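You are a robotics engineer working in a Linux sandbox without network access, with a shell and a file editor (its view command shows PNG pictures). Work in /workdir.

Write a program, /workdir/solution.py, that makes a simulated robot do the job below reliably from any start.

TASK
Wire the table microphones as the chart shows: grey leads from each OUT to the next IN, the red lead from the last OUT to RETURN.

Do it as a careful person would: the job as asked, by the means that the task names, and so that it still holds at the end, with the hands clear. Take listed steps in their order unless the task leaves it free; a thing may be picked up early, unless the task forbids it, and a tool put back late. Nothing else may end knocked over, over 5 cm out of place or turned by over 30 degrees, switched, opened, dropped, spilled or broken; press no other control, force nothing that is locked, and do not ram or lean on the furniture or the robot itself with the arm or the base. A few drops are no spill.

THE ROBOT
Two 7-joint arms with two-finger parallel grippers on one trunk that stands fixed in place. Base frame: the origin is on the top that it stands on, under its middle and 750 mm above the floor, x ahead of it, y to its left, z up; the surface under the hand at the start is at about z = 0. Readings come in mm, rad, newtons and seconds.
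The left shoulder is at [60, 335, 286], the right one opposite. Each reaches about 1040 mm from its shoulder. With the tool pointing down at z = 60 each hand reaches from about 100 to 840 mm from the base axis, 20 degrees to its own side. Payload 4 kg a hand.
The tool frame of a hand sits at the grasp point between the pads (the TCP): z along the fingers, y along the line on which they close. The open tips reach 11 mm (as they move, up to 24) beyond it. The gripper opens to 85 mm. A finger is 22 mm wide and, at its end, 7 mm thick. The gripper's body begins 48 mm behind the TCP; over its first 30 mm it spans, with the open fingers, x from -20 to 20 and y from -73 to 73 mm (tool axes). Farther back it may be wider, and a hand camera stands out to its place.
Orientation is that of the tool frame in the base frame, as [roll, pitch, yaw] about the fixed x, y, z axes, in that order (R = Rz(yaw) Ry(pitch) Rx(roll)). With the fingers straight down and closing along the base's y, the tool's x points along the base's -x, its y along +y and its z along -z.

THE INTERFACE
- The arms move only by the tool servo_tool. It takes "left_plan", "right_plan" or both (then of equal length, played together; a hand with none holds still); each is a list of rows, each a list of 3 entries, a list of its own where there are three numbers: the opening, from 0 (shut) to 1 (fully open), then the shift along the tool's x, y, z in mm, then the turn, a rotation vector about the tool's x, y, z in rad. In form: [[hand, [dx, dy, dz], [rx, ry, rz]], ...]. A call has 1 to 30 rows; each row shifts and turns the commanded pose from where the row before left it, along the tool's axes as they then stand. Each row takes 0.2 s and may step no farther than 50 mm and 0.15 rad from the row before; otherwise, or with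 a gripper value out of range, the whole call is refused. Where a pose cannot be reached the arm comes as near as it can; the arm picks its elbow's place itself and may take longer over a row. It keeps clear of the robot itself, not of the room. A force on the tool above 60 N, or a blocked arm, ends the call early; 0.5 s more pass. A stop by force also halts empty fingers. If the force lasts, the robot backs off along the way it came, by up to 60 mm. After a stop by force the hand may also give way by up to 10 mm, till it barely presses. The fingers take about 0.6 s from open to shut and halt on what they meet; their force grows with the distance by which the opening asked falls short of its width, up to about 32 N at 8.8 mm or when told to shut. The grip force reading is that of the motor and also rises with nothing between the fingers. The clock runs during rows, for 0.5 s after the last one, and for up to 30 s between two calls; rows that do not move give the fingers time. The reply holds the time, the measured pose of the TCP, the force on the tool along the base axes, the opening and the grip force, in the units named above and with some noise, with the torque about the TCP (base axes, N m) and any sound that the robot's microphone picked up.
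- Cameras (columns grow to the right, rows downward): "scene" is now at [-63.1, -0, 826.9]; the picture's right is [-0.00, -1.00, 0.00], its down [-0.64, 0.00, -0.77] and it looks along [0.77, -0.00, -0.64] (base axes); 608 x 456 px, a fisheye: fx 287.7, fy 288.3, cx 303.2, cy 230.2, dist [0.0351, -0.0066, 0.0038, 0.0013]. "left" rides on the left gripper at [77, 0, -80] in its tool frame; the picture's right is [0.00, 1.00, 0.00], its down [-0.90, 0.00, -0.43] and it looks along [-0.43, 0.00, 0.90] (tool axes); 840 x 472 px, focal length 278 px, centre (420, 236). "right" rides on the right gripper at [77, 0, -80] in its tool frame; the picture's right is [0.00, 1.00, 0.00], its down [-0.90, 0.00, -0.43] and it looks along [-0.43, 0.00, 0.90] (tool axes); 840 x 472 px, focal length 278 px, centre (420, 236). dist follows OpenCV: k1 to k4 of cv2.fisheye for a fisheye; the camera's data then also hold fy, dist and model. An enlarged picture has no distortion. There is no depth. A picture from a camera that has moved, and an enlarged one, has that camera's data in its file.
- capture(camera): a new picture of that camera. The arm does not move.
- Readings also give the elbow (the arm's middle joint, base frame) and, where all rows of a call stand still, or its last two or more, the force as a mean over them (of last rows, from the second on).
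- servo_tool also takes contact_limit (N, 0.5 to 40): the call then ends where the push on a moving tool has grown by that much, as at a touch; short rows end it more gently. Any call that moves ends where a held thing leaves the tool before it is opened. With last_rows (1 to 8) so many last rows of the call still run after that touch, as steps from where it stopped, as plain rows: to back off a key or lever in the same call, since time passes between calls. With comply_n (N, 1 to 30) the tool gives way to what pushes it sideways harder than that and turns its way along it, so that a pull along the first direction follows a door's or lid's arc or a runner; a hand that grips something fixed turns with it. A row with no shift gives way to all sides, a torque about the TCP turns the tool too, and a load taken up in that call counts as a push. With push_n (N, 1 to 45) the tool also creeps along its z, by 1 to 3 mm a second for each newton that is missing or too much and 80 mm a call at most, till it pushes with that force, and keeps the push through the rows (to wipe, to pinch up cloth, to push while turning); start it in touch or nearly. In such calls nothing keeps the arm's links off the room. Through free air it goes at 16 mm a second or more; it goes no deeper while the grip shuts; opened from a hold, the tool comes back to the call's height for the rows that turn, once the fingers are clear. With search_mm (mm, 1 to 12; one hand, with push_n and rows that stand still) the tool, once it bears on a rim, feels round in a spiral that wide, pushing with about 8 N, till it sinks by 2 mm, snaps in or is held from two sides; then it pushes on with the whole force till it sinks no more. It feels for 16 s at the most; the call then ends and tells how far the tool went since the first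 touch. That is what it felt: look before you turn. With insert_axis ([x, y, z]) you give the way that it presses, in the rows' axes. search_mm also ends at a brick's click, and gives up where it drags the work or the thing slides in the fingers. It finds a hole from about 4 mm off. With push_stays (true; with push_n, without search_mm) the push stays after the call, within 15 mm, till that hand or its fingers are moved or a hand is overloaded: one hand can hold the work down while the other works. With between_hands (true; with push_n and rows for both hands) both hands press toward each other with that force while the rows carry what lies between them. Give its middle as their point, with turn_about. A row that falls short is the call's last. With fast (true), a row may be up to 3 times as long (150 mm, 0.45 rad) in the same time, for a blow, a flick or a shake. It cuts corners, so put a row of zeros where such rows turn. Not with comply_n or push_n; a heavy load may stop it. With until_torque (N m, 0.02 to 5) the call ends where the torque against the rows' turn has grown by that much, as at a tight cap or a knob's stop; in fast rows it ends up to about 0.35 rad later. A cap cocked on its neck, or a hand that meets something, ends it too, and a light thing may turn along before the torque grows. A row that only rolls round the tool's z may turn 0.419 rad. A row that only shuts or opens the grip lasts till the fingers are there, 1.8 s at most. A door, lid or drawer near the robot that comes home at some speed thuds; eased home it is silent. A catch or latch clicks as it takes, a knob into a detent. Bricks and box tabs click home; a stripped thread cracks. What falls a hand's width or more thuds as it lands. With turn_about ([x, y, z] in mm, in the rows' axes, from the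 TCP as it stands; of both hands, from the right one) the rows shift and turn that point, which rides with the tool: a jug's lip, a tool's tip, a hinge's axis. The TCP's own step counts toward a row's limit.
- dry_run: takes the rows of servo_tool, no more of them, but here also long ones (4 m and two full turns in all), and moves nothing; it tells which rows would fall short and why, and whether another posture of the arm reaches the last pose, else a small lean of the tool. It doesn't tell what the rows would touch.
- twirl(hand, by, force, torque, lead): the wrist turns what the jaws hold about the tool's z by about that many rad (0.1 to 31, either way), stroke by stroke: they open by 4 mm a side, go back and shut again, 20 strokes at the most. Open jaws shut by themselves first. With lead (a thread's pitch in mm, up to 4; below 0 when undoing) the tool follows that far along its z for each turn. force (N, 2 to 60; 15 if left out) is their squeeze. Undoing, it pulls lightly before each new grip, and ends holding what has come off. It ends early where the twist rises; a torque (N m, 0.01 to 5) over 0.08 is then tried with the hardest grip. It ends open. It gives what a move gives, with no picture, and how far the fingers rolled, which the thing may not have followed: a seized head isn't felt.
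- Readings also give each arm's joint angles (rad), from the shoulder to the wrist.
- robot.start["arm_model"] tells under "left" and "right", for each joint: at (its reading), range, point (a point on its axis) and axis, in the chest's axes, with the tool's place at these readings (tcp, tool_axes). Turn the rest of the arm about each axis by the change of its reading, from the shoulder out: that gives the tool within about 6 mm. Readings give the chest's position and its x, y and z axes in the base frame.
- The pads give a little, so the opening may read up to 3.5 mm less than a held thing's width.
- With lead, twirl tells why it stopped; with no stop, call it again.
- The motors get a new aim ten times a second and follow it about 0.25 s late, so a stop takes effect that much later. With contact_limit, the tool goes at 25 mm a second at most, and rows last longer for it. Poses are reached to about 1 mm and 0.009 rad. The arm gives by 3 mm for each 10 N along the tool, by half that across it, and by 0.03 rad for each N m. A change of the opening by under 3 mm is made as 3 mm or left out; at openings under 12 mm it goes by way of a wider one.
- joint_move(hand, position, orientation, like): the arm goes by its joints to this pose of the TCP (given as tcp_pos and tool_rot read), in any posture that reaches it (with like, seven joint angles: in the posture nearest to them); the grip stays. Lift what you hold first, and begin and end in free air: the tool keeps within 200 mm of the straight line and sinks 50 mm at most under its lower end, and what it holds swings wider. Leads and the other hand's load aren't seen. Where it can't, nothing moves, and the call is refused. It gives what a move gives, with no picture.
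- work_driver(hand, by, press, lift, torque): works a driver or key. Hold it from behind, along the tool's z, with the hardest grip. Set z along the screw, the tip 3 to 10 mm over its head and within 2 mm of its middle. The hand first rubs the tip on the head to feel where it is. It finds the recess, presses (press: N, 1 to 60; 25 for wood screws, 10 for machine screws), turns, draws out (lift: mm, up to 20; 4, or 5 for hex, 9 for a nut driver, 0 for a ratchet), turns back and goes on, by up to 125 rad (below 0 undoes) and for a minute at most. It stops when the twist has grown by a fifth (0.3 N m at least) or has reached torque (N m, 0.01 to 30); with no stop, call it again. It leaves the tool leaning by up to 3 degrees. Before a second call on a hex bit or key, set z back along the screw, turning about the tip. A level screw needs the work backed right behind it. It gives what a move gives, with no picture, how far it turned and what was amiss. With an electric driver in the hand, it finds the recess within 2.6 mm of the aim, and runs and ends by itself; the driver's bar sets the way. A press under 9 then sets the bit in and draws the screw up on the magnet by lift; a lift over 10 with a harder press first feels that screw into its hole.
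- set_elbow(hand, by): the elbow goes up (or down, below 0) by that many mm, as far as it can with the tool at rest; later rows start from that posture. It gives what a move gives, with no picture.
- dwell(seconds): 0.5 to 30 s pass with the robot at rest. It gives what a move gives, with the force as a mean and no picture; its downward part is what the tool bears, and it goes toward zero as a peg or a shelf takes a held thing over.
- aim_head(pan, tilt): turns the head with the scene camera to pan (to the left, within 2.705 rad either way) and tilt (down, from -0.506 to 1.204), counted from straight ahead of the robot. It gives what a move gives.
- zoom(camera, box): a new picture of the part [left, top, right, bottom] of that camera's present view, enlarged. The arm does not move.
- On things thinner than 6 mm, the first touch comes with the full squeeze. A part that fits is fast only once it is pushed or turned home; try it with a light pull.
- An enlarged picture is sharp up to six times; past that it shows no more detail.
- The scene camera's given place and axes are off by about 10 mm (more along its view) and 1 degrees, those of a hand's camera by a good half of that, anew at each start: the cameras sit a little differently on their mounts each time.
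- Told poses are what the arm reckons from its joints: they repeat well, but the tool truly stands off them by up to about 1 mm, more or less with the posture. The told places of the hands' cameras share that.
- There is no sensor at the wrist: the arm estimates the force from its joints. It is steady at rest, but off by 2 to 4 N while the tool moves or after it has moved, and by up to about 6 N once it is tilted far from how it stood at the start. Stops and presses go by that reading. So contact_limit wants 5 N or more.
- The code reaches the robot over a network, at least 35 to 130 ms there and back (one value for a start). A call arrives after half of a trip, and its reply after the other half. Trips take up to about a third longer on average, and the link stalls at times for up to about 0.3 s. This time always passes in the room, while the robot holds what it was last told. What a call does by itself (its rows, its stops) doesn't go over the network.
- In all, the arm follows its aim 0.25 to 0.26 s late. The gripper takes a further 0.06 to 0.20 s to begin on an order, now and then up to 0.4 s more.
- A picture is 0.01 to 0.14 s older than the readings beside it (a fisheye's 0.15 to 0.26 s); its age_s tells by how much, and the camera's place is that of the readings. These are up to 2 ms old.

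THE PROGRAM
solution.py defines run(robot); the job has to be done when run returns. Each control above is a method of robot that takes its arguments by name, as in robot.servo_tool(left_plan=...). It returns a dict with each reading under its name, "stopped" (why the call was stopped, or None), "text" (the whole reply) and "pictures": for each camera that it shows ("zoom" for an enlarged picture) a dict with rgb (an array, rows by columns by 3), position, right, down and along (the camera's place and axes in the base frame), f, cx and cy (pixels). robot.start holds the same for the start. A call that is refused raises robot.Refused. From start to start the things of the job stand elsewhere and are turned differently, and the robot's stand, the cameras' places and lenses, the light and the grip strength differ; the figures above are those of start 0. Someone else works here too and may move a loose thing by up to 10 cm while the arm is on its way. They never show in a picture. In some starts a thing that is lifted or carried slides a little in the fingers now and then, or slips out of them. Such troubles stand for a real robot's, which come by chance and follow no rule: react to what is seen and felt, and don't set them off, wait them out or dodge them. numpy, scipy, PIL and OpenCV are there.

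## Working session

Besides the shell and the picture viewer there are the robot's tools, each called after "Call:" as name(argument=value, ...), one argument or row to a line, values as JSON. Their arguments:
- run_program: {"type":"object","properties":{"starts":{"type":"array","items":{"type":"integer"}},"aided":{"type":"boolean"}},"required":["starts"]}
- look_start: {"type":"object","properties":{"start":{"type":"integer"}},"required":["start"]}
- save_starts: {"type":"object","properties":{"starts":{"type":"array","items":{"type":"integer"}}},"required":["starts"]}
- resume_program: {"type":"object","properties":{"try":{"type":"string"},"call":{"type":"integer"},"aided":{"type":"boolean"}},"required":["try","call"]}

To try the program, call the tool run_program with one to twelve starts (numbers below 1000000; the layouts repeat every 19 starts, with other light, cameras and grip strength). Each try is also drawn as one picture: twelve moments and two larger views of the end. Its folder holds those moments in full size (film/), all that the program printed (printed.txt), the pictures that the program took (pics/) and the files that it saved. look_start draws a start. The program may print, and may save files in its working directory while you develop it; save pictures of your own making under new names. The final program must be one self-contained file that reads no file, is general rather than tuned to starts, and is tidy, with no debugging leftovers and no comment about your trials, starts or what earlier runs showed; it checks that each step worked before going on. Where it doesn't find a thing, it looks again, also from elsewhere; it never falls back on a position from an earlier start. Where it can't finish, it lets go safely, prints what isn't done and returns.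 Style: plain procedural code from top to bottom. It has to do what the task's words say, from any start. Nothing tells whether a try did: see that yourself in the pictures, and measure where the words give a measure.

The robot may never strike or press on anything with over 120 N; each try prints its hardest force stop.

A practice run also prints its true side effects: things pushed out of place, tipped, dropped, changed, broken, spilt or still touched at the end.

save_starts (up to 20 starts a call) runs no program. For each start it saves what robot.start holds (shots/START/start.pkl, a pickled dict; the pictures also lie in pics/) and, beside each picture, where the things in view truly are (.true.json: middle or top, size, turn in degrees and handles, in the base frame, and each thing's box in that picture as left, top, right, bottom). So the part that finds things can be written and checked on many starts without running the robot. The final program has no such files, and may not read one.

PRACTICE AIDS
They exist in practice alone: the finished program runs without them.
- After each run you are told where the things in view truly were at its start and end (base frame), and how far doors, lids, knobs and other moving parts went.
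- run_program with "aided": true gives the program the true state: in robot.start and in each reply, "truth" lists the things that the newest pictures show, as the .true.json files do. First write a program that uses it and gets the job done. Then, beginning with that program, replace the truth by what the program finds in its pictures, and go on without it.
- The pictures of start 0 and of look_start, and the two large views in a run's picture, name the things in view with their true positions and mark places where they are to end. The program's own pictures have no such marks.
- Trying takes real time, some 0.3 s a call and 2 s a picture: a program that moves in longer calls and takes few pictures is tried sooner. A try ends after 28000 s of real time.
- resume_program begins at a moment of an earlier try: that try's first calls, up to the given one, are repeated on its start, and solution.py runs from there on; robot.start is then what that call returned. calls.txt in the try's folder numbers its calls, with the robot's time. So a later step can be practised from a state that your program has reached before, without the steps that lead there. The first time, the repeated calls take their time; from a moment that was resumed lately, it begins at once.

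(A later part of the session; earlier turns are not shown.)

```bash
cd /workdir && cat src/10_head.py src/30_move.py
```

```text
"""Wire CONTROL, MIC 1, MIC 2 and MIC 3 into one ring.

For each socket one hand picks up the plug and pushes it in till it snaps,
while the other hand holds the box down. Lengths are in mm, angles in rad.
"""
import itertools

import cv2
import numpy as np
from scipy.spatial.transform import Rotation

UP = np.array([0.0, 0.0, 1.0])
ALL_ROUND = np.arange(-np.pi, np.pi, np.pi / 18)
HANDS = ('left', 'right')
SIDE = {'left': 1.0, 'right': -1.0}
UPPER_ARM, FOREARM, WRIST = 421.0, 314.0, 310.0
SIDESTEPS = (-200, -110, -45, 0, 45, 110, 200)
HOVER = 60.0
FRONT_GAP = 30.0
HOLD_FORCE = 36
VIEWPOINTS = ((0, 0), (0, 90), (120, 0), (0, -90), (0, 260), (0, -260))

# A box's own axes start on the table under the middle of its front: inward, left, up.
BOXES = ('CONTROL', 'MIC 1', 'MIC 2', 'MIC 3')
BOX_WIDTH = {'CONTROL': 160.0, 'MIC 1': 130.0, 'MIC 2': 130.0, 'MIC 3': 130.0}
BOX_DEPTH = {'CONTROL': 130.0, 'MIC 1': 116.0, 'MIC 2': 116.0, 'MIC 3': 116.0}
SOCKET_SIDE = {'CONTROL': 40.0, 'MIC 1': 33.0, 'MIC 2': 33.0, 'MIC 3': 33.0}
BOX_TOP = 66.0
LABEL_DEPTH = 44.0
SOCKET_HEIGHT = 30.0
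SOCKET_FRAME = (11.6, 9.6)
SOCKET_HOLE = (6.5, 4.5)
GOOSENECK = np.array([[77, -24, 66, 9], [77, -24, 145, 6], [86, -24, 168, 6],
                      [130, -24, 218, 10], [150, -24, 235, 18]], float)
KNOB = np.array([[90, -40, 68, 17]], float)

# The sockets as the chart joins them; each lead joins two that follow each other.
SOCKETS = (('CONTROL', 'OUT'), ('MIC 1', 'IN'), ('MIC 1', 'OUT'), ('MIC 2', 'IN'),
           ('MIC 2', 'OUT'), ('MIC 3', 'IN'), ('MIC 3', 'OUT'), ('CONTROL', 'RETURN'))

# A plug's own axes start in the middle of its body: toward the tip, left, up.
BODY = np.array([13.0, 7.5, 6.5])
TIP_END = 25.0
BOOT_END = -24.0
LYING_HEIGHT = 5.5
OWN_COLOUR = {'grey': 0.5, 'red': 0.3}
GREY_CABLE = 270.0
CABLE_STEP = 3.0

# The hand camera's nominal place and axes, and the finger tips, in the tool frame.
CAMERA_AT = np.array([77.0, 0.0, -80.0])
CAMERA_AXES = np.array([[0.0, 1.0, 0.0], [-0.9026, 0.0, -0.4305], [-0.4305, 0.0, 0.9026]])
OPEN_TIP = 10.5
SHUT_TIP = 23.3

# The hand as rounded blocks in the tool frame: middle, half sizes, rounding.
HAND_SHAPE = np.array([[0, 0, 2, 11, 20, 21, 0], [0, 0, -32, 16, 42, 18, 0], [0, 0, -72, 10, 58, 17, 10],
                       [0, 0, -230, 0, 0, 105, 44], [-44, 0, -101, 13, 15, 19, 0], [60, 0, -99, 37, 14, 16, 0],
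                       [57, 0, -152, 13, 35, 6, 10]], float)


class Miss(Exception):
    """A step did not work; the hands clear away and the program looks again."""


# ---------------------------------------------------------------- the chart

def colour_of(socket):
    return 'red' if SOCKETS.index(socket) >= 6 else 'grey'


def partner_of(socket):
    return SOCKETS[SOCKETS.index(socket) ^ 1]


def socket_side(socket):
    return SOCKET_SIDE[socket[0]] * (-1 if socket[1] == 'OUT' else 1)


# ---------------------------------------------------------------- geometry

def direction(angle):
    return np.array([np.cos(angle), np.sin(angle), 0.0])


def bearing(vector):
    return np.arctan2(vector[1], vector[0])


def wrap(angle):
    return (angle + np.pi) % (2 * np.pi) - np.pi


def turned(rotation_vector):
    return Rotation.from_rotvec(rotation_vector).as_matrix()


def to_world(pose, points):
    """Points given in the own axes of a thing that stands at pose (x, y, heading)."""
    return np.asarray(points, float) @ turned(UP * pose[2]).T + [pose[0], pose[1], 0.0]


def beyond(pose, ahead, left=0.0):
    return np.r_[to_world(pose, [ahead, left, 0.0])[:2], pose[2]]


def to_own(pose, points):
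    return (np.asarray(points, float) - [pose[0], pose[1], 0.0]) @ turned(UP * pose[2])


def corners(xs, ys, zs):
    return np.array(list(itertools.product(xs, ys, zs)), float)


def tool_axes(stance):
    """A stance is a hand's (x, y, z, heading, lean, roll).

    The fingers point down, with the camera behind them; lean tips them toward the heading, roll to its left.
    """
    return Rotation.from_euler('ZXY', [stance[3], stance[5], -stance[4]]).as_matrix() * [-1.0, 1.0, -1.0]


def stance_with(tool_point, place, heading, lean=0.0, roll=0.0):
    """The stance that brings a point of the tool frame to a place."""
    stance = np.r_[place, heading, lean, roll]
    stance[:3] -= tool_axes(stance) @ tool_point
    return stance


def shifted(stance, shift):
    return stance + np.r_[shift, 0.0, 0.0, 0.0]


def project(view, points):
    seen = (np.asarray(points, float) - view['at']) @ view['axes'].T
    return view['f'] * seen[..., :2] / np.maximum(seen[..., 2:], 1.0) + view['centre']


def on_level(view, pixels, height):
    """Where the rays through these pixels meet a level plane."""
    flat = (np.asarray(pixels, float) - view['centre']) / view['f']
    rays = np.concatenate([flat, np.ones_like(flat[..., :1])], -1) @ view['axes']
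    return view['at'] + rays * (height - view['at'][2]) / np.minimum(rays[..., 2:], -1e-3)


def sample(image, pixels, outside=0.0):
    pixels = np.asarray(pixels, np.float32)
    flat = pixels.reshape(-1, 2)
    padded = np.concatenate([flat, np.zeros((-len(flat) % 512, 2), np.float32)])
    values = cv2.remap(image, padded.reshape(-1, 512, 2), None, cv2.INTER_LINEAR,
                       borderMode=cv2.BORDER_CONSTANT, borderValue=(outside,) * 3)
    return values.reshape((-1,) + image.shape[2:])[:len(flat)].reshape(pixels.shape[:-1] + image.shape[2:])


def blur(image, sigma):
    return cv2.GaussianBlur(image.astype(np.float32), (0, 0), sigma)


def ramp(value, low, high):
    return np.clip((value - low) / (high - low), 0.0, 1.0)


# ---------------------------------------------------------------- fitting outlines to pictures

def edge(start, end, brighter, count):
    """Points on a straight edge, each with the edge's run and the way to its brighter side."""
    points = np.linspace(start, end, count)
    run = (points[-1] - points[0]) / np.linalg.norm(points[-1] - points[0])
    return np.stack([points, points + 0.1 * run, points + 0.1 * np.asarray(brighter, float)], 1)


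def edge_normals(pixels):
    run, side = pixels[..., 1, :] - pixels[..., 0, :], pixels[..., 2, :] - pixels[..., 0, :]
    normals = np.stack([-run[..., 1], run[..., 0]], -1)
    normals /= np.linalg.norm(normals, axis=-1, keepdims=True) + 1e-12
    return normals * np.sign((normals * side).sum(-1, keepdims=True))


def edge_contrast(image, pixels, gap):
    """How much brighter the picture is on the brighter side of each edge point."""
    step = edge_normals(pixels) * gap
    return np.nan_to_num(sample(image, pixels[..., 0, :] + step, np.nan)
                         - sample(image, pixels[..., 0, :] - step, np.nan))


def fit_edges(image, edges, locate, guess, spread, reaches, least):
    """Adjust the values that locate(values, points) takes till the edges lie on the picture's.

    Returns the values and, for each edge point, whether the picture bears it out.
    """
    guess, spread = np.asarray(guess, float), np.asarray(spread, float)
    values = guess.copy()
    for reach in reaches:
        pixels = locate(values, edges)
        at, normals = pixels[:, 0], edge_normals(pixels)
        steps = np.arange(-reach - 1.5, reach + 1.6, 0.5)
        profile = sample(image, at[:, None] + steps[:, None] * normals[:, None], np.nan)
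        rise = np.nan_to_num(profile[:, 6:] - profile[:, :-6])
        steps = steps[3:-3]
        peak = np.argmax(rise * (1 - 0.5 * (steps / reach) ** 2), 1)
        strength = rise[np.arange(len(rise)), peak]
        near = np.clip(rise - 0.6 * strength[:, None], 0, None) * (np.abs(steps - steps[peak, None]) <= 3)
        offset = (near * steps).sum(1) / (near.sum(1) + 1e-9)
        slopes = np.stack([((locate(values + 1e-3 * row, edges[:, 0]) - at) * normals).sum(1) * 1e3
                           for row in np.diag(spread)], 1)
        change = np.zeros(len(values))
        for scale in np.geomspace(reach, max(0.7, reach / 8), 6):
            weight = (strength > least) / (1 + ((offset - slopes @ change) / scale) ** 2) ** 2 / 4
            change = np.linalg.solve(slopes.T * weight @ slopes + np.eye(len(values)),
                                     slopes.T * weight @ offset - (values - guess) / spread)
        values = values + change * spread
    return values, (strength > least) & (np.abs(offset - slopes @ change) < 1.8)


def finger_edges(width):
    edges = []
    for side in (1, -1):
        inner, outer = side * width / 2, side * (width / 2 + 6.0)
        edges += [edge([-11, inner, OPEN_TIP - 35], [-11, inner, OPEN_TIP - 6], [0, -side, 0], 24),
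                  edge([-6, inner, OPEN_TIP], [6, inner, OPEN_TIP], [0, -side, 0], 12),
                  edge([9.0, inner + side * 1.5, OPEN_TIP - 0.8], [9.0, outer - side, OPEN_TIP - 0.8], [1, 0, 1], 12),
                  edge([11, outer, OPEN_TIP - 10], [11, outer, OPEN_TIP - 5], [0, side, 0], 6)]
    return np.concatenate(edges)


def fit_camera_mount(picture, width):
    """The camera's true place and axes in the tool frame, from where it sees the open fingers."""
    pivot = np.array([0.0, 0.0, OPEN_TIP])

    def mount(values):
        turn = turned(values[3:])
        return pivot + turn @ (CAMERA_AT + values[:3] - pivot), CAMERA_AXES @ turn.T

    def locate(values, points):
        at, axes = mount(values)
        return project({'at': at, 'axes': axes, 'f': picture['f'],
                        'centre': np.array([picture['cx'], picture['cy']]) - 0.5}, points)

    grey = blur(picture['rgb'].mean(2), 1.0)
    light = np.clip(grey / np.percentile(grey, 70), 0.0, 0.8)
    edges = finger_edges(width)
    shifts = corners(*[np.arange(-20, 21, 1.5)] * 3)
    pixels = np.stack([locate(np.zeros(6), edges[::3] - shift) for shift in shifts])
    best = shifts[np.argmax(np.minimum(edge_contrast(light, pixels, 6.0), 0.35).sum(1))]
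    values, good = fit_edges(light, edges, locate, np.r_[best, 0, 0, 0], [8, 8, 8, 0.006, 0.006, 0.006],
                             (10, 6, 3, 3), 0.08)
    return mount(values) if min(part.mean() for part in np.split(good, 2)) > 0.55 else None


# ---------------------------------------------------------------- moving the arms

def other(hand):
    return HANDS[1 - HANDS.index(hand)]


def order(rig, control, **arguments):
    rig['reply'] = getattr(rig['robot'], control)(**arguments)
    return rig['reply']


def reading(rig, hand, name):
    return np.array(rig['reply'][hand + '_' + name], float)


def stance_of(rig, hand):
    axes = Rotation.from_euler('xyz', reading(rig, hand, 'tool_rot')).as_matrix()
    heading, roll, pitch = Rotation.from_matrix(axes * [-1.0, 1.0, -1.0]).as_euler('ZXY')
    return np.r_[reading(rig, hand, 'tcp_pos'), heading, -pitch, roll]


def between(stances, step, turn):
    """The stances with as many between them as keep each step this small."""
    steps = [stances[0]]
    for start, end in zip(stances, stances[1:]):
        count = max(np.linalg.norm((end - start)[:3]) / step, np.abs(end - start)[3:].sum() / turn, 1)
        steps += list(np.linspace(start, end, int(np.ceil(count)) + 1)[1:])
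    return steps


def rows_for(stances, opening):
    rows = []
    for start, end in zip(stances, stances[1:]):
        back = tool_axes(start).T
        rows.append([opening, (back @ (end - start)[:3]).tolist(),
                     Rotation.from_matrix(back @ tool_axes(end)).as_rotvec().tolist()])
    return rows


def chained(start, stances):
    """The start and the stances after it, each turned to by the short way."""
    stances = np.array([start, *stances])
    stances[:, 3] = np.unwrap(stances[:, 3])
    return stances


def follow(rig, hand, way, step=45.0, rest=0, **options):
    """Go along a way that begins where the hand is, then rest for some rows; tells whether nothing stopped it."""
    steps = between(way, step, min(0.14, step / 150))
    rows = rows_for(steps + steps[-1:] * rest, rig['opening'][hand])
    for first in range(0, len(rows), 30):
        if order(rig, 'servo_tool', **{hand + '_plan': rows[first:first + 30]}, **options)['stopped']:
            return False
    return True


def move(rig, hand, stances, **options):
    return follow(rig, hand, chained(stance_of(rig, hand), stances), **options)


def set_fingers(rig, hand, opening):
    rig['opening'][hand] = opening
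    order(rig, 'servo_tool', **{hand + '_plan': [[opening, [0, 0, 0], [0, 0, 0]]] * 2})


def settle(rig, hand, stance):
    """Work off what is left of the way to a stance."""
    for _ in range(4):
        now, goal = chained(stance_of(rig, hand), [stance])
        if np.linalg.norm((goal - now)[:3]) < 0.6:
            break
        move(rig, hand, [now + 0.6 * (goal - now)], rest=1)


def shoulder_of(rig, hand):
    start = rig['robot'].start
    return np.array(start['chest position']) + start['arm_model'][hand]['point'][1]


def arm_span(rig, hand, stance):
    """The way from the shoulder to the wrist."""
    return stance[:3] - WRIST * tool_axes(stance)[:, 2] - shoulder_of(rig, hand)


def in_span(rig, hand, stances):
    return all(245 < np.linalg.norm(arm_span(rig, hand, stance)) < 728 for stance in stances)


def cramp(rig, hand, stance):
    """By how much the wrist is too near: for the arm to fold, or for the elbow not to swing back into the room."""
    span = arm_span(rig, hand, stance)
    return max(245 - np.linalg.norm(span), FOREARM - np.linalg.norm(span - UP * UPPER_ARM), 0.0)


def arm_bearing(rig, hand, stance):
    return bearing(arm_span(rig, hand, stance))


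def wrist_bend(rig, hand, stance):
    """The angle between the forearm and the hand, with the elbow up. A nearly straight wrist moves wildly."""
    span = arm_span(rig, hand, stance)
    length = np.linalg.norm(span)
    droop = np.arccos(np.clip((length ** 2 + FOREARM ** 2 - UPPER_ARM ** 2) / (2 * length * FOREARM), -1, 1))
    slope = np.arcsin(span[2] / length) - droop
    return np.arccos((direction(bearing(span)) * np.cos(slope) + UP * np.sin(slope)) @ tool_axes(stance)[:, 2])


def winding_at(rig, hand, stance):
    """The hand's heading counted from the arm's. The wrist has its stops at none and at a full turn."""
    return (stance[3] - arm_bearing(rig, hand, stance)) % (2 * np.pi)


def windings(rig, hand, stances):
    """How far the wrist may be wound for these stances, the better choice first."""
    turns = np.unwrap([winding_at(rig, hand, stance) for stance in stances])
    middle, spread = (turns.max() + turns.min()) / 2 % (2 * np.pi), np.ptp(turns) / 2
    return [each for each in (middle, middle - 2 * np.pi * np.sign(middle - np.pi))
            if abs(each - np.pi) + spread < np.pi + 0.6]


def wound(rig, hand):
    return np.pi - SIDE[hand] * reading(rig, hand, 'joint angles')[6]


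def parking(rig, hand):
    """The hand's place aloft, with the wrist wound much as it is."""
    stance = np.array([430.0, SIDE[hand] * 260.0, 440.0, 0.0, 0.0, 0.0])
    stance[3] = arm_bearing(rig, hand, stance) + np.clip(wound(rig, hand), 1.0, 2 * np.pi - 1.0)
    return stance


def box_balls(rig, solid=True):
    """Balls (x, y, z, radius) that fill what stands on the boxes and, if solid, the boxes and their plugs."""
    balls = []
    for name, pose in rig['boxes'].items():
        side, depth = BOX_WIDTH[name] / 2, BOX_DEPTH[name]
        block = corners(np.linspace(0, depth, 11), np.linspace(-side, side, 13), np.linspace(10, BOX_TOP, 4))
        plugs = corners(np.arange(-40, 0, 6), [socket_side(each) for each in rig['seated'] if each[0] == name],
                        [SOCKET_HEIGHT]).reshape(-1, 3)
        rising = KNOB if name == 'CONTROL' else np.linspace(GOOSENECK[:-1], GOOSENECK[1:], 9).reshape(-1, 4)
        for points, radius in ((rising[:, :3], rising[:, 3]), (block, 0.0), (plugs, 5.0))[:3 if solid else 1]:
            balls.append(np.c_[to_world(pose, points), np.full(len(points), radius)])
    return np.concatenate(balls)


def hand_balls(stance):
    balls = []
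    for block in HAND_SHAPE:
        points = block[:3] + corners(*[np.linspace(-half, half, int(np.ceil(half / 6)) + 1) for half in block[3:6]])
        balls.append(np.c_[stance[:3] + points @ tool_axes(stance).T, np.full(len(points), block[6])])
    return np.concatenate(balls)


def clearance(balls, stances):
    """The least distance between the balls and a hand at these stances, up to 50 mm."""
    least = 50.0
    for stance in stances:
        own = (balls[:, :3] - stance[:3]) @ tool_axes(stance)
        near = (np.abs(own[:, :2]).max(1) < 190) & (own[:, 2] < 100)
        outside = np.maximum(np.abs(own[near, None] - HAND_SHAPE[:, :3]) - HAND_SHAPE[:, 3:6], 0.0)
        least = np.min(np.linalg.norm(outside, axis=-1) - HAND_SHAPE[:, 6] - balls[near, 3:], initial=least)
    return least


def ways_to(rig, hand, goal, winding, neighbour):
    """Ways from where the hand is to the goal, clear of the boxes and of the other hand; the shortest first."""
    start, goal = stance_of(rig, hand), goal.copy()
    aim = start[3] + arm_bearing(rig, hand, goal) - arm_bearing(rig, hand, start) + winding - wound(rig, hand)
    goal[3] = aim + wrap(goal[3] - aim)
    ways = [[start, goal]]
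    for end, shift in itertools.product((start, goal), corners(SIDESTEPS, SIDESTEPS, (20, 110, 230))):
        via = shifted(end, shift)
        via[3] += arm_bearing(rig, hand, via) - arm_bearing(rig, hand, end)
        if via[0] > 150 and via[2] < 470 and abs(via[1]) < max(abs(end[1]), 280) and in_span(rig, hand, [via]):
            ways.append([start, via, goal])
    balls = np.r_[box_balls(rig), hand_balls(neighbour)]
    ends = [(end, clearance(balls, [end])) for end in (start, goal)]
    tightest = max(cramp(rig, hand, start), cramp(rig, hand, goal)) + 5

    def is_free(stance):
        needed = min(33.0, *(room + 0.1 * np.linalg.norm((stance - end)[:3]) for end, room in ends)) - 3.0
        return cramp(rig, hand, stance) < tightest and clearance(balls, [stance]) > needed

    ways.sort(key=lambda way: np.linalg.norm(np.diff(way, axis=0)[:, :3], axis=1).sum())
    return (way for way in ways if all(is_free(stance) for stance in between(way, 20.0, 0.2)))


def reachable(rig, *legs):
    """Whether the arms can go these ways (hand, stances from where it is), one after the other."""
    plans = {hand: [] for hand, _ in legs}
    for hand, way in legs:
        rows = rows_for(between(way, 700.0, 1.7), 0.3 if hand == legs[-1][0] else 0.0)
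        for each, plan in plans.items():
            plan += rows if each == hand else [[0.0, [0, 0, 0], [0, 0, 0]]] * len(rows)
    try:
        return 'every row is in reach' in rig['robot'].dry_run(**{hand + '_plan': plans[hand] for hand in plans})
    except rig['robot'].Refused:
        return False


def route(rig, hand, work, before=None):
    """A way to the first of these stances from which the hand gets through them all, or None.

    The other hand stands still, or goes the way given as before.
    """
    legs = [(other(hand), before)] if before else []
    neighbour = before[-1] if before else stance_of(rig, other(hand))
    for winding in windings(rig, hand, work) if in_span(rig, hand, work) else ():
        for way in itertools.islice(ways_to(rig, hand, work[0], winding, neighbour), 3):
            if reachable(rig, *legs, (hand, [*way[:-1], *chained(way[-1], work[1:])])):
                return way
    return None


def travel(rig, hand, way, opening, rest=0):
    rig['opening'][hand] = opening
    if way is None or not follow(rig, hand, way, rest=rest):
        raise Miss(f'the {hand} hand did not get through')


def park(rig, hand):
    """Take a hand to its place aloft, and the other before it if that is in the way."""
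    if np.linalg.norm((parking(rig, hand) - stance_of(rig, hand))[:3]) > 20:
        way = route(rig, hand, [parking(rig, hand)])
        if way is None:
            travel(rig, other(hand), route(rig, other(hand), [parking(rig, other(hand))]), 0.3)
            way = route(rig, hand, [parking(rig, hand)])
        travel(rig, hand, way, rig['opening'][hand])


def unflip(rig, hand):
    """Give an arm its usual posture if its first joint is turned round, where it has little play."""
    joints = reading(rig, hand, 'joint angles')
    if abs(joints[0]) > 2.0:
        park(rig, hand)
        order(rig, 'joint_move', hand=hand, position=reading(rig, hand, 'tcp_pos').tolist(),
              orientation=reading(rig, hand, 'tool_rot').tolist(),
              like=[0.0, 0.2, 0.0, 1.4, 0.0, 1.5, reading(rig, hand, 'joint angles')[6]])


def look(rig, hand, target, span):
    """An enlarged picture that spans so many mm at the target, with the camera's place."""
    stance = stance_of(rig, hand)
    at, axes = rig['mount'][hand]
    view = {'at': stance[:3] + tool_axes(stance) @ at, 'axes': axes @ tool_axes(stance).T}
    whole = rig['robot'].start['pictures'][hand]
    size = np.array(whole['rgb'].shape[1::-1], float)
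    middle = project({**view, 'f': whole['f'], 'centre': size / 2}, target)
    part = size * np.clip(whole['f'] * span / ((target - view['at']) @ view['axes'][2]) / size[0], 1 / 6, 1)
    corner = np.clip(middle - part / 2, 0, size - part)
    picture = rig['robot'].zoom(camera=hand, box=[*corner, *(corner + part)])['pictures']['zoom']
    return {**view, 'f': picture['f'], 'centre': np.array([picture['cx'], picture['cy']]) - 0.5,
            'rgb': picture['rgb'], 'stance': stance}
```

```bash
cd /workdir && cat src/20_row.py src/25_leads.py; cat build.sh; ls dev; cat runs/031_start40/printed.txt | head -60
```

```text
# ---------------------------------------------------------------- finding the boxes

def grid(pose, xs, ys, height):
    """Points of a level plane, with rows along the pose's heading and columns to its left."""
    return to_world(pose, corners(xs, ys, [height])).reshape(len(xs), len(ys), 3)


def log_colours(view):
    return np.log(blur(view['rgb'], 0.8) + 8.0)


def against_table(colours, table):
    """Brightness, blueness and greenness of log colours, each counted from the table's."""
    red, green, blue = np.moveaxis(colours - table, -1, 0)
    return (red + green + blue) / 3, blue - red, green - (red + blue) / 2


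def label_likeness(name, light, blue, green):
    if name == 'MIC 1':
        return ramp(-blue, -0.05, 0.2) * ramp(green, 0.03, 0.1)
    if name == 'MIC 2':
        return ramp(green, 0.05, 0.18) * ramp(blue, 0.05, 0.2)
    if name == 'MIC 3':
        return ramp(blue, 0.42, 0.65) * ramp(green, -0.25, -0.17)
    return ramp(light, -0.25, 0.05) * ramp(blue, 0.1, 0.2) * ramp(-blue, -0.55, -0.4)


def peaks(score, radius, least):
    """Indices of the local maxima of a map, the highest first."""
    tops = np.argwhere((score >= cv2.dilate(score, np.ones((2 * radius + 1,) * 2))) & (score > least))
    return [tuple(top) for top in tops[np.argsort(-score[tuple(tops.T)])]]


def find_row(view):
    """Rough poses of the boxes from the nearest row of three coloured labels; the chart's lie farther off."""
    points = grid((0, 0, 0), np.arange(-100, 950, 3), np.arange(-750, 750, 3), BOX_TOP)
    colours = sample(log_colours(view), project(view, points), np.nan)
    near = np.hypot(points[..., 0] - 400, points[..., 1]) < 300
    measures = np.nan_to_num(against_table(colours, np.nanmedian(colours[near], 0)))
    labels = [[points[top][:2] for top in peaks(blur(label_likeness(name, *measures), 11), 25, 0.12)[:6]]
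              for name in BOXES[1:]]
    rows = []
    for first, second, third in itertools.product(*labels):
        gaps = np.linalg.norm([second - first, third - second], axis=1)
        if 110 < gaps.min() and gaps.max() < 290 and gaps.sum() > 280 and (second - first) @ (third - second) > 0:
            rows.append([first + 0.54 * (first - third), first, second, third])
    if not rows:
        return None
    row = min(rows, key=lambda places: np.linalg.norm(places[1:], axis=1).sum())
    heading = bearing(row[3] - row[1]) + np.pi / 2
    return {name: np.r_[place - direction(heading)[:2] * LABEL_DEPTH / 2, heading] for name, place in zip(BOXES, row)}


def match(layers, pattern, angles, cell):
    """For each cell of the maps, the pattern's best score over the angles, and that angle.

    The pattern lists patches: layer, weight, from and to along the heading, from and to on both sides.
    """
    reach = np.ceil(max(np.hypot(max(-patch[2], patch[3]), patch[5]) for patch in pattern) / cell)
    offsets = np.arange(-reach, reach + 1) * cell
    best, best_angle = np.full((2, *layers[0].shape), -np.inf, np.float32)
    for angle in angles:
        along, aside, _ = np.moveaxis(grid((0, 0, -angle), offsets, offsets, 0), -1, 0)
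        kernels = np.zeros((len(layers), *along.shape), np.float32)
        for layer, weight, back, front, inner, outer in pattern:
            inside = np.min([along - back, front - along, np.abs(aside) - inner, outer - np.abs(aside)], 0)
            patch = ramp(inside, -cell / 2, cell / 2)
            kernels[layer] += weight * patch / patch.sum()
        score = sum(cv2.filter2D(np.float32(layer), -1, kernel) for layer, kernel in zip(layers, kernels))
        best_angle[score > best] = angle
        best = np.maximum(best, score)
    return best, best_angle


def table_colour(view, pose):
    """The log colour of the table, from the part before the pose that the view shows."""
    pixels = project(view, grid(pose, np.arange(-250, -10, 4), np.arange(-200, 200, 4), 0))
    return np.nanmedian(sample(log_colours(view), pixels, np.nan).reshape(-1, 3), 0)


def find_box(view, name, guess):
    """A box's pose from its label, with the dark front before it and the dark top behind, or None."""
    points = grid(guess, np.arange(-200, 240, 2), np.arange(-250, 250, 2), BOX_TOP)
    colours = sample(log_colours(view), project(view, points), np.nan)
    measures = against_table(colours, table_colour(view, guess))
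    label, dark = np.nan_to_num([label_likeness(name, *measures), ramp(-measures[0], 0.2, 0.7)])
    side = BOX_WIDTH[name] / 2
    pattern = [(0, 0.4, 0, 8, -1, side), (0, 0.4, LABEL_DEPTH - 8, LABEL_DEPTH, -1, side),
               (0, 0.3, 0, LABEL_DEPTH, side - 10, side), (0, -0.3, 0, LABEL_DEPTH, side + 1, side + 10),
               (0, -0.3, -10, -2, -1, side), (0, -0.3, LABEL_DEPTH + 1, LABEL_DEPTH + 9, -1, side),
               (1, 0.2, -12, -3, -1, side), (1, 0.1, LABEL_DEPTH + 2, LABEL_DEPTH + 12, -1, side)]
    score, angle = match([label, dark], pattern, np.arange(-0.6, 0.61, 0.04), 2.0)
    score -= np.linalg.norm(points[..., :2] - guess[:2], axis=-1) / 1000
    top = np.unravel_index(np.argmax(score), score.shape)
    return np.r_[points[top][:2], guess[2] + angle[top]] if score[top] > 0.6 else None


def socket_edges(side):
    """The outlines of a socket's light frame and of its dark hole, in the box's axes."""
    middle, edges = np.array([0.0, side, SOCKET_HEIGHT]), []
    for (wide, high), outward in ((SOCKET_FRAME, -1), (SOCKET_HOLE, 1)):
        for sign in (1, -1):
            edges += [edge(middle + [0, 1.5 - wide, sign * high], middle + [0, wide - 1.5, sign * high],
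                           [0, 0, sign * outward], 10),
                      edge(middle + [0, sign * wide, 1.5 - high], middle + [0, sign * wide, high - 1.5],
                           [0, sign * outward, 0], 10)]
    return np.concatenate(edges)


def fit_box(view, name, guess):
    """A box's exact pose from its two sockets, or None."""
    def locate(pose, points):
        return project(view, to_world(pose, points))

    light = np.log(blur(view['rgb'].mean(2), 0.8) + 20.0)
    edges = np.concatenate([socket_edges(SOCKET_SIDE[name]), socket_edges(-SOCKET_SIDE[name])])
    scale = view['f'] / np.linalg.norm(view['at'] - to_world(guess, [0, 0, SOCKET_HEIGHT]))
    poses = guess + corners(np.arange(-9, 9.1, 1.5), np.arange(-9, 9.1, 1.5), np.arange(-0.08, 0.09, 0.04))
    contrast = edge_contrast(light, np.stack([locate(pose, edges[::2]) for pose in poses]), 1.5 * scale)
    best = poses[np.argmax(np.clip(contrast, -0.3, 0.6).sum(1))]
    pose, good = fit_edges(light, edges, locate, best, [5, 5, 0.08], (max(2.0, 1.5 * scale), 2.0), 0.12)
    shares = [part.mean() for part in np.split(good, 2)]
    return pose if max(shares) > 0.6 and min(shares) > 0.08 else None


# ---------------------------------------------------------------- finding the leads

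def lead_likeness(light, blue, green):
    """How much each pixel looks like a grey lead and like the red one."""
    return ramp(blue, 0.07, 0.22) * ramp(light, -0.95, -0.6), ramp(-green, 0.15, 0.4) * ramp(-blue, 0.2, 0.6)


def disc(diameter):
    return cv2.getStructuringElement(cv2.MORPH_ELLIPSE, (diameter, diameter))


def map_table(view, boxes, corner, depth, width):
    """What lies on a part of the table, seen from above at 1 mm a cell. The part begins at the corner's pose."""
    colours = log_colours(view)
    for name, pose in boxes.items():
        side = BOX_WIDTH[name] / 2 + 2
        outline = project(view, to_world(pose, corners([-2, BOX_DEPTH[name]], [-side, side], [0, BOX_TOP])))
        cv2.fillConvexPoly(colours, cv2.convexHull(np.int32(np.clip(outline, -9999, 9999))), (np.nan,) * 3)
    points = grid(corner, np.arange(depth), np.arange(width), LYING_HEIGHT)
    colours = np.where(points[..., :1] > 0, sample(colours, project(view, points), np.nan), np.nan)
    seen = np.isfinite(colours[..., 0])
    measures = np.nan_to_num(against_table(colours, np.median(colours[seen], 0) if seen.any() else 0.0))
    grey, red = np.float32(lead_likeness(*measures))
    taken = ~seen | (np.abs(measures[1]) > 0.14) | (measures[0] < -1.0) | (measures[0] > 0.6)
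    seam = (cv2.dilate(grey, disc(5)) > 0.5) & (cv2.dilate(red, disc(5)) > 0.5)
    bulky, wide = [cv2.morphologyEx(np.uint8(taken | seam), cv2.MORPH_OPEN, disc(size)) for size in (11, 33)]
    tint = blur(np.abs(measures[1]), 1.0)
    crest = ramp(tint / np.maximum(cv2.dilate(tint, disc(5)), 0.01), 0.6, 0.92)
    return {'corner': corner, 'points': points, 'grey': grey * (1 - wide), 'red': red, 'crest': np.float32(crest),
            'light': np.float32(measures[0]), 'taken': np.float32(taken & seen), 'bulky': np.float32(bulky)}


def on_map(table, layer, points, outside=0.0):
    return sample(table[layer], to_own(table['corner'], points)[..., 1::-1], outside)


def crossing(table, colour, width):
    """Where a lead of the other colour may hide one of this colour."""
    return cv2.dilate(table['red' if colour == 'grey' else 'grey'], disc(width))


def find_plugs(table, colour, angles):
    """Poses of the plugs that lie on the map, the clearest first: a body, its shoulders, a boot and a cable."""
    pattern = [(0, 0.5, -12, 12, -1, 6), (0, 0.5, -14, -4, 3, 7), (0, 0.2, -28, -15, -1, 2.5),
               (0, -0.4, -27, -19, 6, 11), (0, -0.2, 31, 39, -1, 5), (1, -0.4, -12, 22, 13, 18)]
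    layer = np.minimum(table[colour] + (0.75 if colour == 'grey' else 0.4) * crossing(table, colour, 5), 1.0)
    score, angle = match([layer, table['taken']], pattern, angles, 1.0)
    score *= (blur(table[colour], 5.0) > 0.22) & (blur(table['bulky'], 4.0) > 0.7)
    body, plugs = corners(np.arange(-12, 9), np.arange(-5, 6), [0]), []
    for top in peaks(score, 14, 0.75):
        plug = np.r_[table['points'][top][:2], table['corner'][2] + angle[top]]
        if on_map(table, colour, to_world(plug, body)).mean() > OWN_COLOUR[colour]:
            plugs += [each for each in (plug, plug + [0, 0, np.pi]) if has_cable(table, colour, each)][:1]
    return plugs


def has_cable(table, colour, plug):
    steps = follow_cable(table, colour, boot_of(plug), 48)
    run = cable_run(steps, len(steps)) * [1, 1, 0]
    return (steps[-1][1][0] < 18 and on_map(table, colour, run).mean() > 0.35
            and on_map(table, 'bulky', run, 1.0).mean() < 0.7)


def boot_of(plug):
    """Where the cable leaves a plug, and its heading there."""
    return np.r_[to_world(plug, [BOOT_END, 0, 0])[:2], plug[2] + np.pi]


def follow_cable(table, colour, boot, length):
    """The likeliest runs of the cable that leaves a boot (x, y, heading).

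    Gives for each step the runs' ends, their costs and the ends of the step before that they come from.
    """
    table = {**table, 'cable': np.maximum(table[colour] * table['crest'], 0.65 * crossing(table, colour, 3))}
    ends = boot + corners([-2, 0, 2], [-2, 0, 2], np.arange(-0.6, 0.61, 0.2))
    costs, steps = np.zeros(len(ends)), []
    bends = np.array([-0.3, -0.15, -0.05, 0.0, 0.05, 0.15, 0.3])
    for _ in range(int(length / CABLE_STEP)):
        parents = np.repeat(np.arange(len(ends)), len(bends))
        bend = np.tile(bends, len(ends))
        heading = ends[parents, 2] + bend
        ends = np.c_[ends[parents, :2] + CABLE_STEP * np.c_[np.cos(heading), np.sin(heading)], heading]
        costs = costs[parents] + CABLE_STEP * (1 - on_map(table, 'cable', ends * [1, 1, 0])) + 5 * bend ** 2
        ranked = np.argsort(costs)
        cells = np.round(ends[ranked] / [1.5, 1.5, 0.15]) @ [1e7, 1e3, 1]
        kept = ranked[np.sort(np.unique(cells, return_index=True)[1])[:2500]]
        ends, costs = ends[kept], costs[kept]
        steps.append((ends, costs, parents[kept]))
    return steps


def cable_run(steps, count, index=0):
    """The poses along one of the runs of so many steps."""
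    run = []
    for ends, _, parents in reversed(steps[:count]):
        run.insert(0, ends[index])
        index = parents[index]
    return np.array(run)


def cable_of(table, colour, plug, length):
    steps = follow_cable(table, colour, boot_of(plug), length)
    return cable_run(steps, len(steps))


def link_cost(steps, plug):
    """How unlikely it is that a followed grey cable ends at this plug, after its known length."""
    boot = boot_of(plug)[:2]
    return min((costs + np.maximum(np.linalg.norm(ends[:, :2] - boot, axis=1) - 4, 0)
                + 10 * np.maximum(np.abs(wrap(ends[:, 2] - plug[2])) - 0.5, 0)).min()
               + 0.5 * max(abs((number + 1) * CABLE_STEP - GREY_CABLE) - 10, 0)
               for number, (ends, costs, _) in enumerate(steps))


def crossed_pair(table, plugs):
    """Two grey plugs whose cables cross, the upper one first, or None. The lower cable is shaded at the crossing."""
    runs = [cable_of(table, 'grey', plug, 130) * [1, 1, 0] for plug in plugs]
    for pair in itertools.combinations(range(len(plugs)), 2):
        gaps = np.linalg.norm(runs[pair[0]][3:-3, None] - runs[pair[1]][3:-3], axis=-1)
        for meeting in np.argwhere(gaps < 2.2)[:1]:
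            parts = [runs[each][step:step + 7] for each, step in zip(pair, meeting)]
            slant = abs(np.sin(bearing(parts[0][-1] - parts[0][0]) - bearing(parts[1][-1] - parts[1][0])))
            lights = [on_map(table, 'light', part).mean() for part in parts]
            if slant > 0.8 and np.cos(plugs[pair[0]][2] - plugs[pair[1]][2]) > 0:
                return plugs[pair[np.argmax(lights)]], plugs[pair[np.argmin(lights)]]
    return None


def is_covered(table, colour, plug):
    """Whether the red cable lies on a grey plug, or a grey one, which may hang in the air, near a red plug."""
    if colour == 'grey':
        return on_map(table, 'red', to_world(plug, corners(np.arange(-11, 22), np.arange(-4, 5), [0]))).mean() > 0.08
    return on_map(table, 'grey', to_world(plug, corners(np.arange(-16, 8), np.arange(-20, 21), [0]))).mean() > 0.03


def beside(table, layer, pose, inner, outer):
    """The share of a layer under the fingers' place on either side of a pose, whichever is larger."""
    return max(on_map(table, layer, to_world(pose, corners(np.arange(-18, 8), side * np.arange(inner, outer), [0])),
                      1.0).mean() for side in (1, -1))


def is_seated(view, colour, seat):
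    """Whether the picture shows a plug at its seat in a socket; None where the seat is out of view."""
    points = to_world(seat, np.r_[corners(np.arange(-10, 9), [-4, 0, 4], [SOCKET_HEIGHT + 5]),
                                  corners(np.arange(-23, -14), [-1, 0, 1], [SOCKET_HEIGHT + 2])])
    colours = sample(log_colours(view), project(view, points), np.nan)
    if np.isnan(colours).any():
        return None
    grey, red = lead_likeness(*against_table(colours, table_colour(view, seat)))
    return (grey if colour == 'grey' else red).mean() > 0.6
#!/bin/bash
# build.sh [final]
cd /workdir
cat src/*.py > solution.py
if [ "$1" != final ]; then
  echo "_HOOKED = '$(cat dev/hooked.txt)'" >> solution.py
  [ -n "$1" ] && cat "$1" >> solution.py
  cat dev/hook.py >> solution.py
fi
python -m py_compile solution.py && wc -l solution.py
a1.py
ba1.py
ba2.py
base.py
c1.py
cal.pkl
common.py
e1.py
e2.py
e3.py
e4.py
e5.py
e6.py
e7.py
e8.py
ed.py
fake.py
g1.py
g2.py
hook.py
hooked.txt
ih.pkl
ih_data.py
ih_fit.py
ih_view.py
k1.py
k2.py
k3.py
k4.py
k5.py
k6.py
mkresume.py
pl1.py
pushes.py
resume.py
sheet.py
sl.sh
t_ch.py
t_fing.py
t_fit.py
t_ord.py
t_row.py
t_row2.py
t_sur.py
v_any.py
v_at.py
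v_inhand.py
v_map.py
v_runs.py
v_sur.py
x1.py
x2.py
MIC 3 IN - the holding hand did not meet the top of the box
MIC 3 IN - the holding hand did not meet the top of the box
MIC 3 IN - the holding hand did not meet the top of the box
MIC 3 IN - the holding hand did not meet the top of the box
MIC 3 IN - the holding hand did not meet the top of the box
MIC 3 IN - the holding hand did not meet the top of the box
MIC 3 IN - the holding hand did not meet the top of the box
MIC 3 IN - the holding hand did not meet the top of the box
MIC 3 IN - the holding hand did not meet the top of the box
MIC 3 IN - the holding hand did not meet the top of the box
MIC 3 IN - the holding hand did not meet the top of the box
MIC 3 IN - the holding hand did not meet the top of the box
MIC 1 OUT - another lead lies over the plug
All eight plugs are in.
real 873 cpu 141
```

```bash
cd /workdir && cat dev/hook.py dev/hooked.txt dev/mkresume.py; grep -n "STATE\|Miss\|miss" runs/031_start40/log.txt | head -20
```

```text
# ---- dev hooks
import pickle as _pk, time as _tm, traceback as _tb
_LOG = open('log.txt', 'w')
_VIEWS = []
_DEPTH = [0]
def _f(x):
    if isinstance(x, np.ndarray):
        return '[' + ' '.join('%.4g' % round(v, 2) for v in x.ravel()[:6]) + (' ..' if x.size > 6 else '') + ']'
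    if isinstance(x, dict): return '{}'
    if isinstance(x, (list, tuple)): return '(' + ','.join(_f(v) for v in x[:4]) + (',..%d' % len(x) if len(x) > 4 else '') + ')'
    if isinstance(x, float): return '%.3g' % x
    return str(x)
def _log(*a):
    _LOG.write('  ' * _DEPTH[0] + ' '.join(_f(v) for v in a) + '\n'); _LOG.flush()
def _wrap(name):
    fn = globals()[name]
    def inner(*a, **k):
        _log('>', name, *[v for v in a if not isinstance(v, dict)])
        _DEPTH[0] += 1
        try:
            r = fn(*a, **k)
        except Miss as e:
            _DEPTH[0] -= 1; _log('<', name, 'MISS', str(e)); raise
        _DEPTH[0] -= 1
        if r is not None or name.startswith(('plan', 'fi')): _log('<', name, r)
        return r
    globals()[name] = inner
for _n in _HOOKED.split():
    _wrap(_n)
_look = look
def look(rig, hand, target, span):
    v = _look(rig, hand, target, span)
    import sys
    tag = sys._getframe(1).f_code.co_name
    _VIEWS.append(dict({k: x for k, x in v.items() if k != 'rgb'}, tag=tag, call=_N[0], hand=hand, target=target, boxes=dict(rig['boxes']), seated=set(rig['seated']), order=rig['order'], held=rig.get('lay down'), width=float(reading(rig, hand, 'grip_width')), mount=rig['mount'][hand]))
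    _log('look', len(_VIEWS) - 1, tag, 'call', _N[0])
    _pk.dump(_VIEWS, open('views.pkl', 'wb'))
    return v
_N = [0]
class _Spy:
    def __init__(s, r):
        s.r = r; s.start = dict(r.start); s.Refused = r.Refused
        if 'scene' not in s.start.get('pictures', {}):
            s.start['pictures'] = {c: r.capture(camera=c)['pictures'][c] for c in ('scene', 'left', 'right')}
            _N[0] += 3
            s.start.setdefault('arm_model', {h: {'point': [0, [60, 335 * SIDE[h], 0]]} for h in HANDS})
            s.start['chest position'] = [0, 0, 285.6]
    def __getattr__(s, n):
        def f(**k):
            _N[0] += 1
            try:
                r = getattr(s.r, n)(**k)
            except s.r.Refused as e:
                _log('#%d' % _N[0], n, 'REFUSED', str(e)[:200]); raise
            if n == 'dry_run':
                _log('#%d' % _N[0], 'dry', len(list(k.values())[0]), r['text'][:200].replace('\n', ' | '))
            elif n not in ('zoom', 'capture', 'aim_head'):
                for h in HANDS:
                    if h + '_plan' in k or k.get('hand') == h:
                        g = lambda q: np.array(r[h + '_' + q], float)
                        _log('#%d' % _N[0], h[0].upper(), len(k.get(h + '_plan', [])), *[f'{a}={b}' for a, b in k.items() if 'plan' not in a], g('tcp_pos'), 'F', g('contact_force').round(), 'w', g('grip_width'), 'el', g('elbow').round(), 'q', g('joint angles')[[0, 6]], (r['stopped'] or '').replace('the force on the tool changed by as much as was asked','LIMIT').split(';')[0][:150], r.get('heard') or '', *[l[:200] for l in r['text'].split('\n') if not l.startswith(('left_', 'right_', 'left joints', 'right joints', 'time', 'chest', 'head', 'stopped', 'heard'))])
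            return r
        return f
_RIGS = {}
_serve = serve
def serve(rig, *a):
    import copy
    _RIGS[_N[0]] = copy.deepcopy({k: v for k, v in rig.items() if k not in ('robot', 'reply')})
    _pk.dump(_RIGS, open('rigs.pkl', 'wb'))
    _log('STATE at call', _N[0])
    return _serve(rig, *a)
if 'RESUME' in globals():
    _N[0] = RESUME[0]
    def locate_row(rig):
        rig.update(RESUME[1]); return rig['boxes']
_run = run
def run(robot):
    t = _tm.time()
    _run(_Spy(robot))
    print('real', round(_tm.time() - t), 'cpu', round(_tm.process_time()))
serve sort_out crossed_pair choose_plug plan_insertion plan_fetching plan_shift plan_clearing plan_pull hold_down route measure_box pick_plug push_home shift_plug pull_cable make_room clear_away is_covered find_plugs fit_box is_seated
import sys,pickle,numpy as np
R=pickle.load(open(sys.argv[1]+'/rigs.pkl','rb')); n=int(sys.argv[2])
open('/workdir/dev/resume.py','w').write('import pickle\nRESUME = (%d, pickle.loads(%r))\n'%(n,pickle.dumps(R[n],2)))
36:STATE at call 17
81:STATE at call 29
130:STATE at call 43
182:STATE at call 63
238:STATE at call 82
295:STATE at call 101
354:STATE at call 123
411:STATE at call 142
460:STATE at call 156
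511:STATE at call 175
567:STATE at call 194
624:STATE at call 213
679:STATE at call 232
750:STATE at call 260
825:STATE at call 291
904:STATE at call 325
974:STATE at call 347
1021:STATE at call 364
1098:STATE at call 395
1176:STATE at call 428
```

```bash
cd /workdir && sed -n 1,75p runs/031_start40/log.txt | cut -c1-220
```

```text
#1 L 9 [430.5 260.1 440.2] F [2 -2 -1] w [85.2] el [130 338 701] q [-0.03 2.11]  
#2 R 9 [430 -260.1 439.4] F [0 1 -0] w [85.2] el [132 -354 700] q [-0.24 2.06]  
> clear_away
> sort_out 1 0
  > route right ([188.2 -65.85 90 0.06 0 0])
    #5 dry 1 every row is in reach
  < route ([430 -259.8 439.3 -0.8 0 0],[188.2 -65.85 90 0.06 0 0])
  #6 R 14 [187.6 -65.4 91.6] F [-1 1 -2] w [85.2] el [216 -234 665] q [0.59 1.52]  
  > route right ([430 -260 440 4.86 0 0])
    #8 dry 1 every row is in reach
  < route ([187.6 -65.4 91.6 0.06 -0.01 -0],[430 -260 440 -1.42 0 0])
  #9 R 11 [428.8 -261.4 440.4] F [-1 0 -1] w [85.2] el [130 -349 700] q [-0.18 1.45]  
  > route left ([188.2 -65.85 90 0.06 0 0])
    #10 dry 1 every row is in reach
  < route ([430.5 259.7 440.2 0.8 -0 0],[188.2 -65.85 90 0.06 0 0])
  #11 L 15 [188.5 -65.7 89.8] F [2 -0 -1] w [85.2] el [218 146 630] q [0.89 1.4]  
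  > route left ([226.4 -67.55 332.4 0.06 0.15 0])
    #13 dry 1 every row is in reach
  < route ([188.5 -65.7 89.8 0.06 -0 0],[226.4 -67.55 332.4 0.06 0.15 0])
  #14 L 8 [225.6 -67.2 331.8] F [-0 0 -1] w [85.2] el [150 239 687] q [0.84 1.61]  
  look 0 survey call 15
  > route left ([430 260 440 1.33 0 0])
    #16 dry 1 every row is in reach
  < route ([225.6 -67.2 331.8 0.05 0.15 0],[430 260 440 1.33 0 0])
  #17 L 11 [427.9 260.4 440.3] F [0 -0 -1] w [85.2] el [124 329 702] q [0.09 1.6]  
  > fit_box MIC 1 [390.1 30.3 -0.11]
  < fit_box [394.2 30.82 -0.08]
  > fit_box MIC 2 [402.9 -145.8 0.01]
  < fit_box [404.8 -147.7 -0]
  > fit_box MIC 3 [403.8 -320.9 0.01]
  < fit_box [406.1 -324.6 0.01]
  > find_plugs grey [-3.14 -2.97 -2.79 -2.62 -2.44 -2.27 ..]
  < find_plugs ([256.6 -156.9 -0.12],[308.6 -34.69 -0.12],[244.8 -245.8 -0.12],[277.6 238 0.58],..6)
  > crossed_pair ([256.6 -156.9 -0.12],[308.6 -34.69 -0.12],[244.8 -245.8 -0.12],[277.6 238 0.58],..6)
> clear_away
STATE at call 17
> serve (MIC 3,IN) 1 0
  > route left ([243.8 -245.3 332.4 0.06 0.15 0])
    #18 dry 1 every row is in reach
  < route ([427.9 260.4 440.3 1.34 -0 -0],[243.8 -245.3 332.4 0.06 0.15 0])
  #19 L 15 [243.1 -244.4 332.1] F [0 -1 -1] w [85.2] el [178 61 588] q [1.18 1.62]  
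  look 1 survey call 20
  > route left ([430 260 440 1.32 0 0])
    #21 dry 1 every row is in reach
  < route ([243.1 -244.4 332.1 0.06 0.15 0],[430 260 440 1.32 0 0])
  #22 L 13 [429.6 261.3 438.2] F [-1 1 -1] w [85.2] el [127 330 701] q [0.08 1.62]  
  > fit_box MIC 1 [390.1 29.16 -0.08]
  < fit_box [393.5 31.04 -0.08]
  > fit_box MIC 2 [400.8 -147.7 -0]
  < fit_box [404.1 -147.1 0]
  > fit_box MIC 3 [402.1 -322.6 0.01]
  < fit_box [405.4 -323.6 0.02]
  > find_plugs grey [-3.14 -2.97 -2.79 -2.62 -2.44 -2.27 ..]
  < find_plugs ([245.7 -245.2 -0.11],[257.3 -155.3 -0.11],[307.8 -30.98 0.06],[308.4 58.22 0.06])
  > find_plugs red [-3.14 -2.97 -2.79 -2.62 -2.44 -2.27 ..]
  < find_plugs ([419.6 -417.9 0.06])
  > choose_plug (MIC 3,IN) ([245.7 -245.2 -0.11],[257.3 -155.3 -0.11],[307.8 -30.98 0.06],[308.4 58.22 0.06])
  < choose_plug ([245.7 -245.2 -0.11],[219 -241.5 2.83 216.2 -240.6 2.83 ..],True)
  > is_covered grey [245.7 -245.2 -0.11]
  < is_covered False
  > plan_insertion (MIC 3,IN) [245.7 -245.2 -0.11] 1.8
    > route left [343.7 -324.6 80.01 0.02 0.25 0 ..]
      #23 dry 8 every row is in reach
    < route ([429.6 261.3 438.2 1.32 -0.01 0],[343.7 -279.6 100 0.04 0.25 0],[343.7 -324.6 80.01 0.02 0.25 0])
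    > route right ([488.8 -282.2 115.3 5.51 0 -0.25],[488.8 -282.2 90.31 5.51 0 -0.25]) ([429.6 261.3 438.2 1.32 -0.01 0],[343.7 -279.6 100 0.04 0.25 0],[343.7 -324.6 80.01 0.02 0.25 0])
      #24 dry 5 every row is in reach
    < route ([428.7 -261.2 440.2 -1.42 0 0],[378.8 -237.2 345.3 -0.6 0 -0.25],[488.8 -282.2 115.3 -0.77 0 -0.25])
    #25 dry 11 every row is in reach
  < plan_insertion {}
  #26 L 20 [345.5 -324.4 79.2] F [-0 -0 0] w [85.2] el [222 -23 448] q [1.16 1.67]  
  > measure_box left MIC 3
    look 2 measure_box call 27
    > fit_box MIC 3 [405.4 -323.6 0.02]
    < fit_box [406.6 -323.7 0.02]
  #28 R 14 [489.5 -281.3 115.4] F [-1 1 -1] w [0] el [331 -355 607] q [-0.07 1.81]  
```

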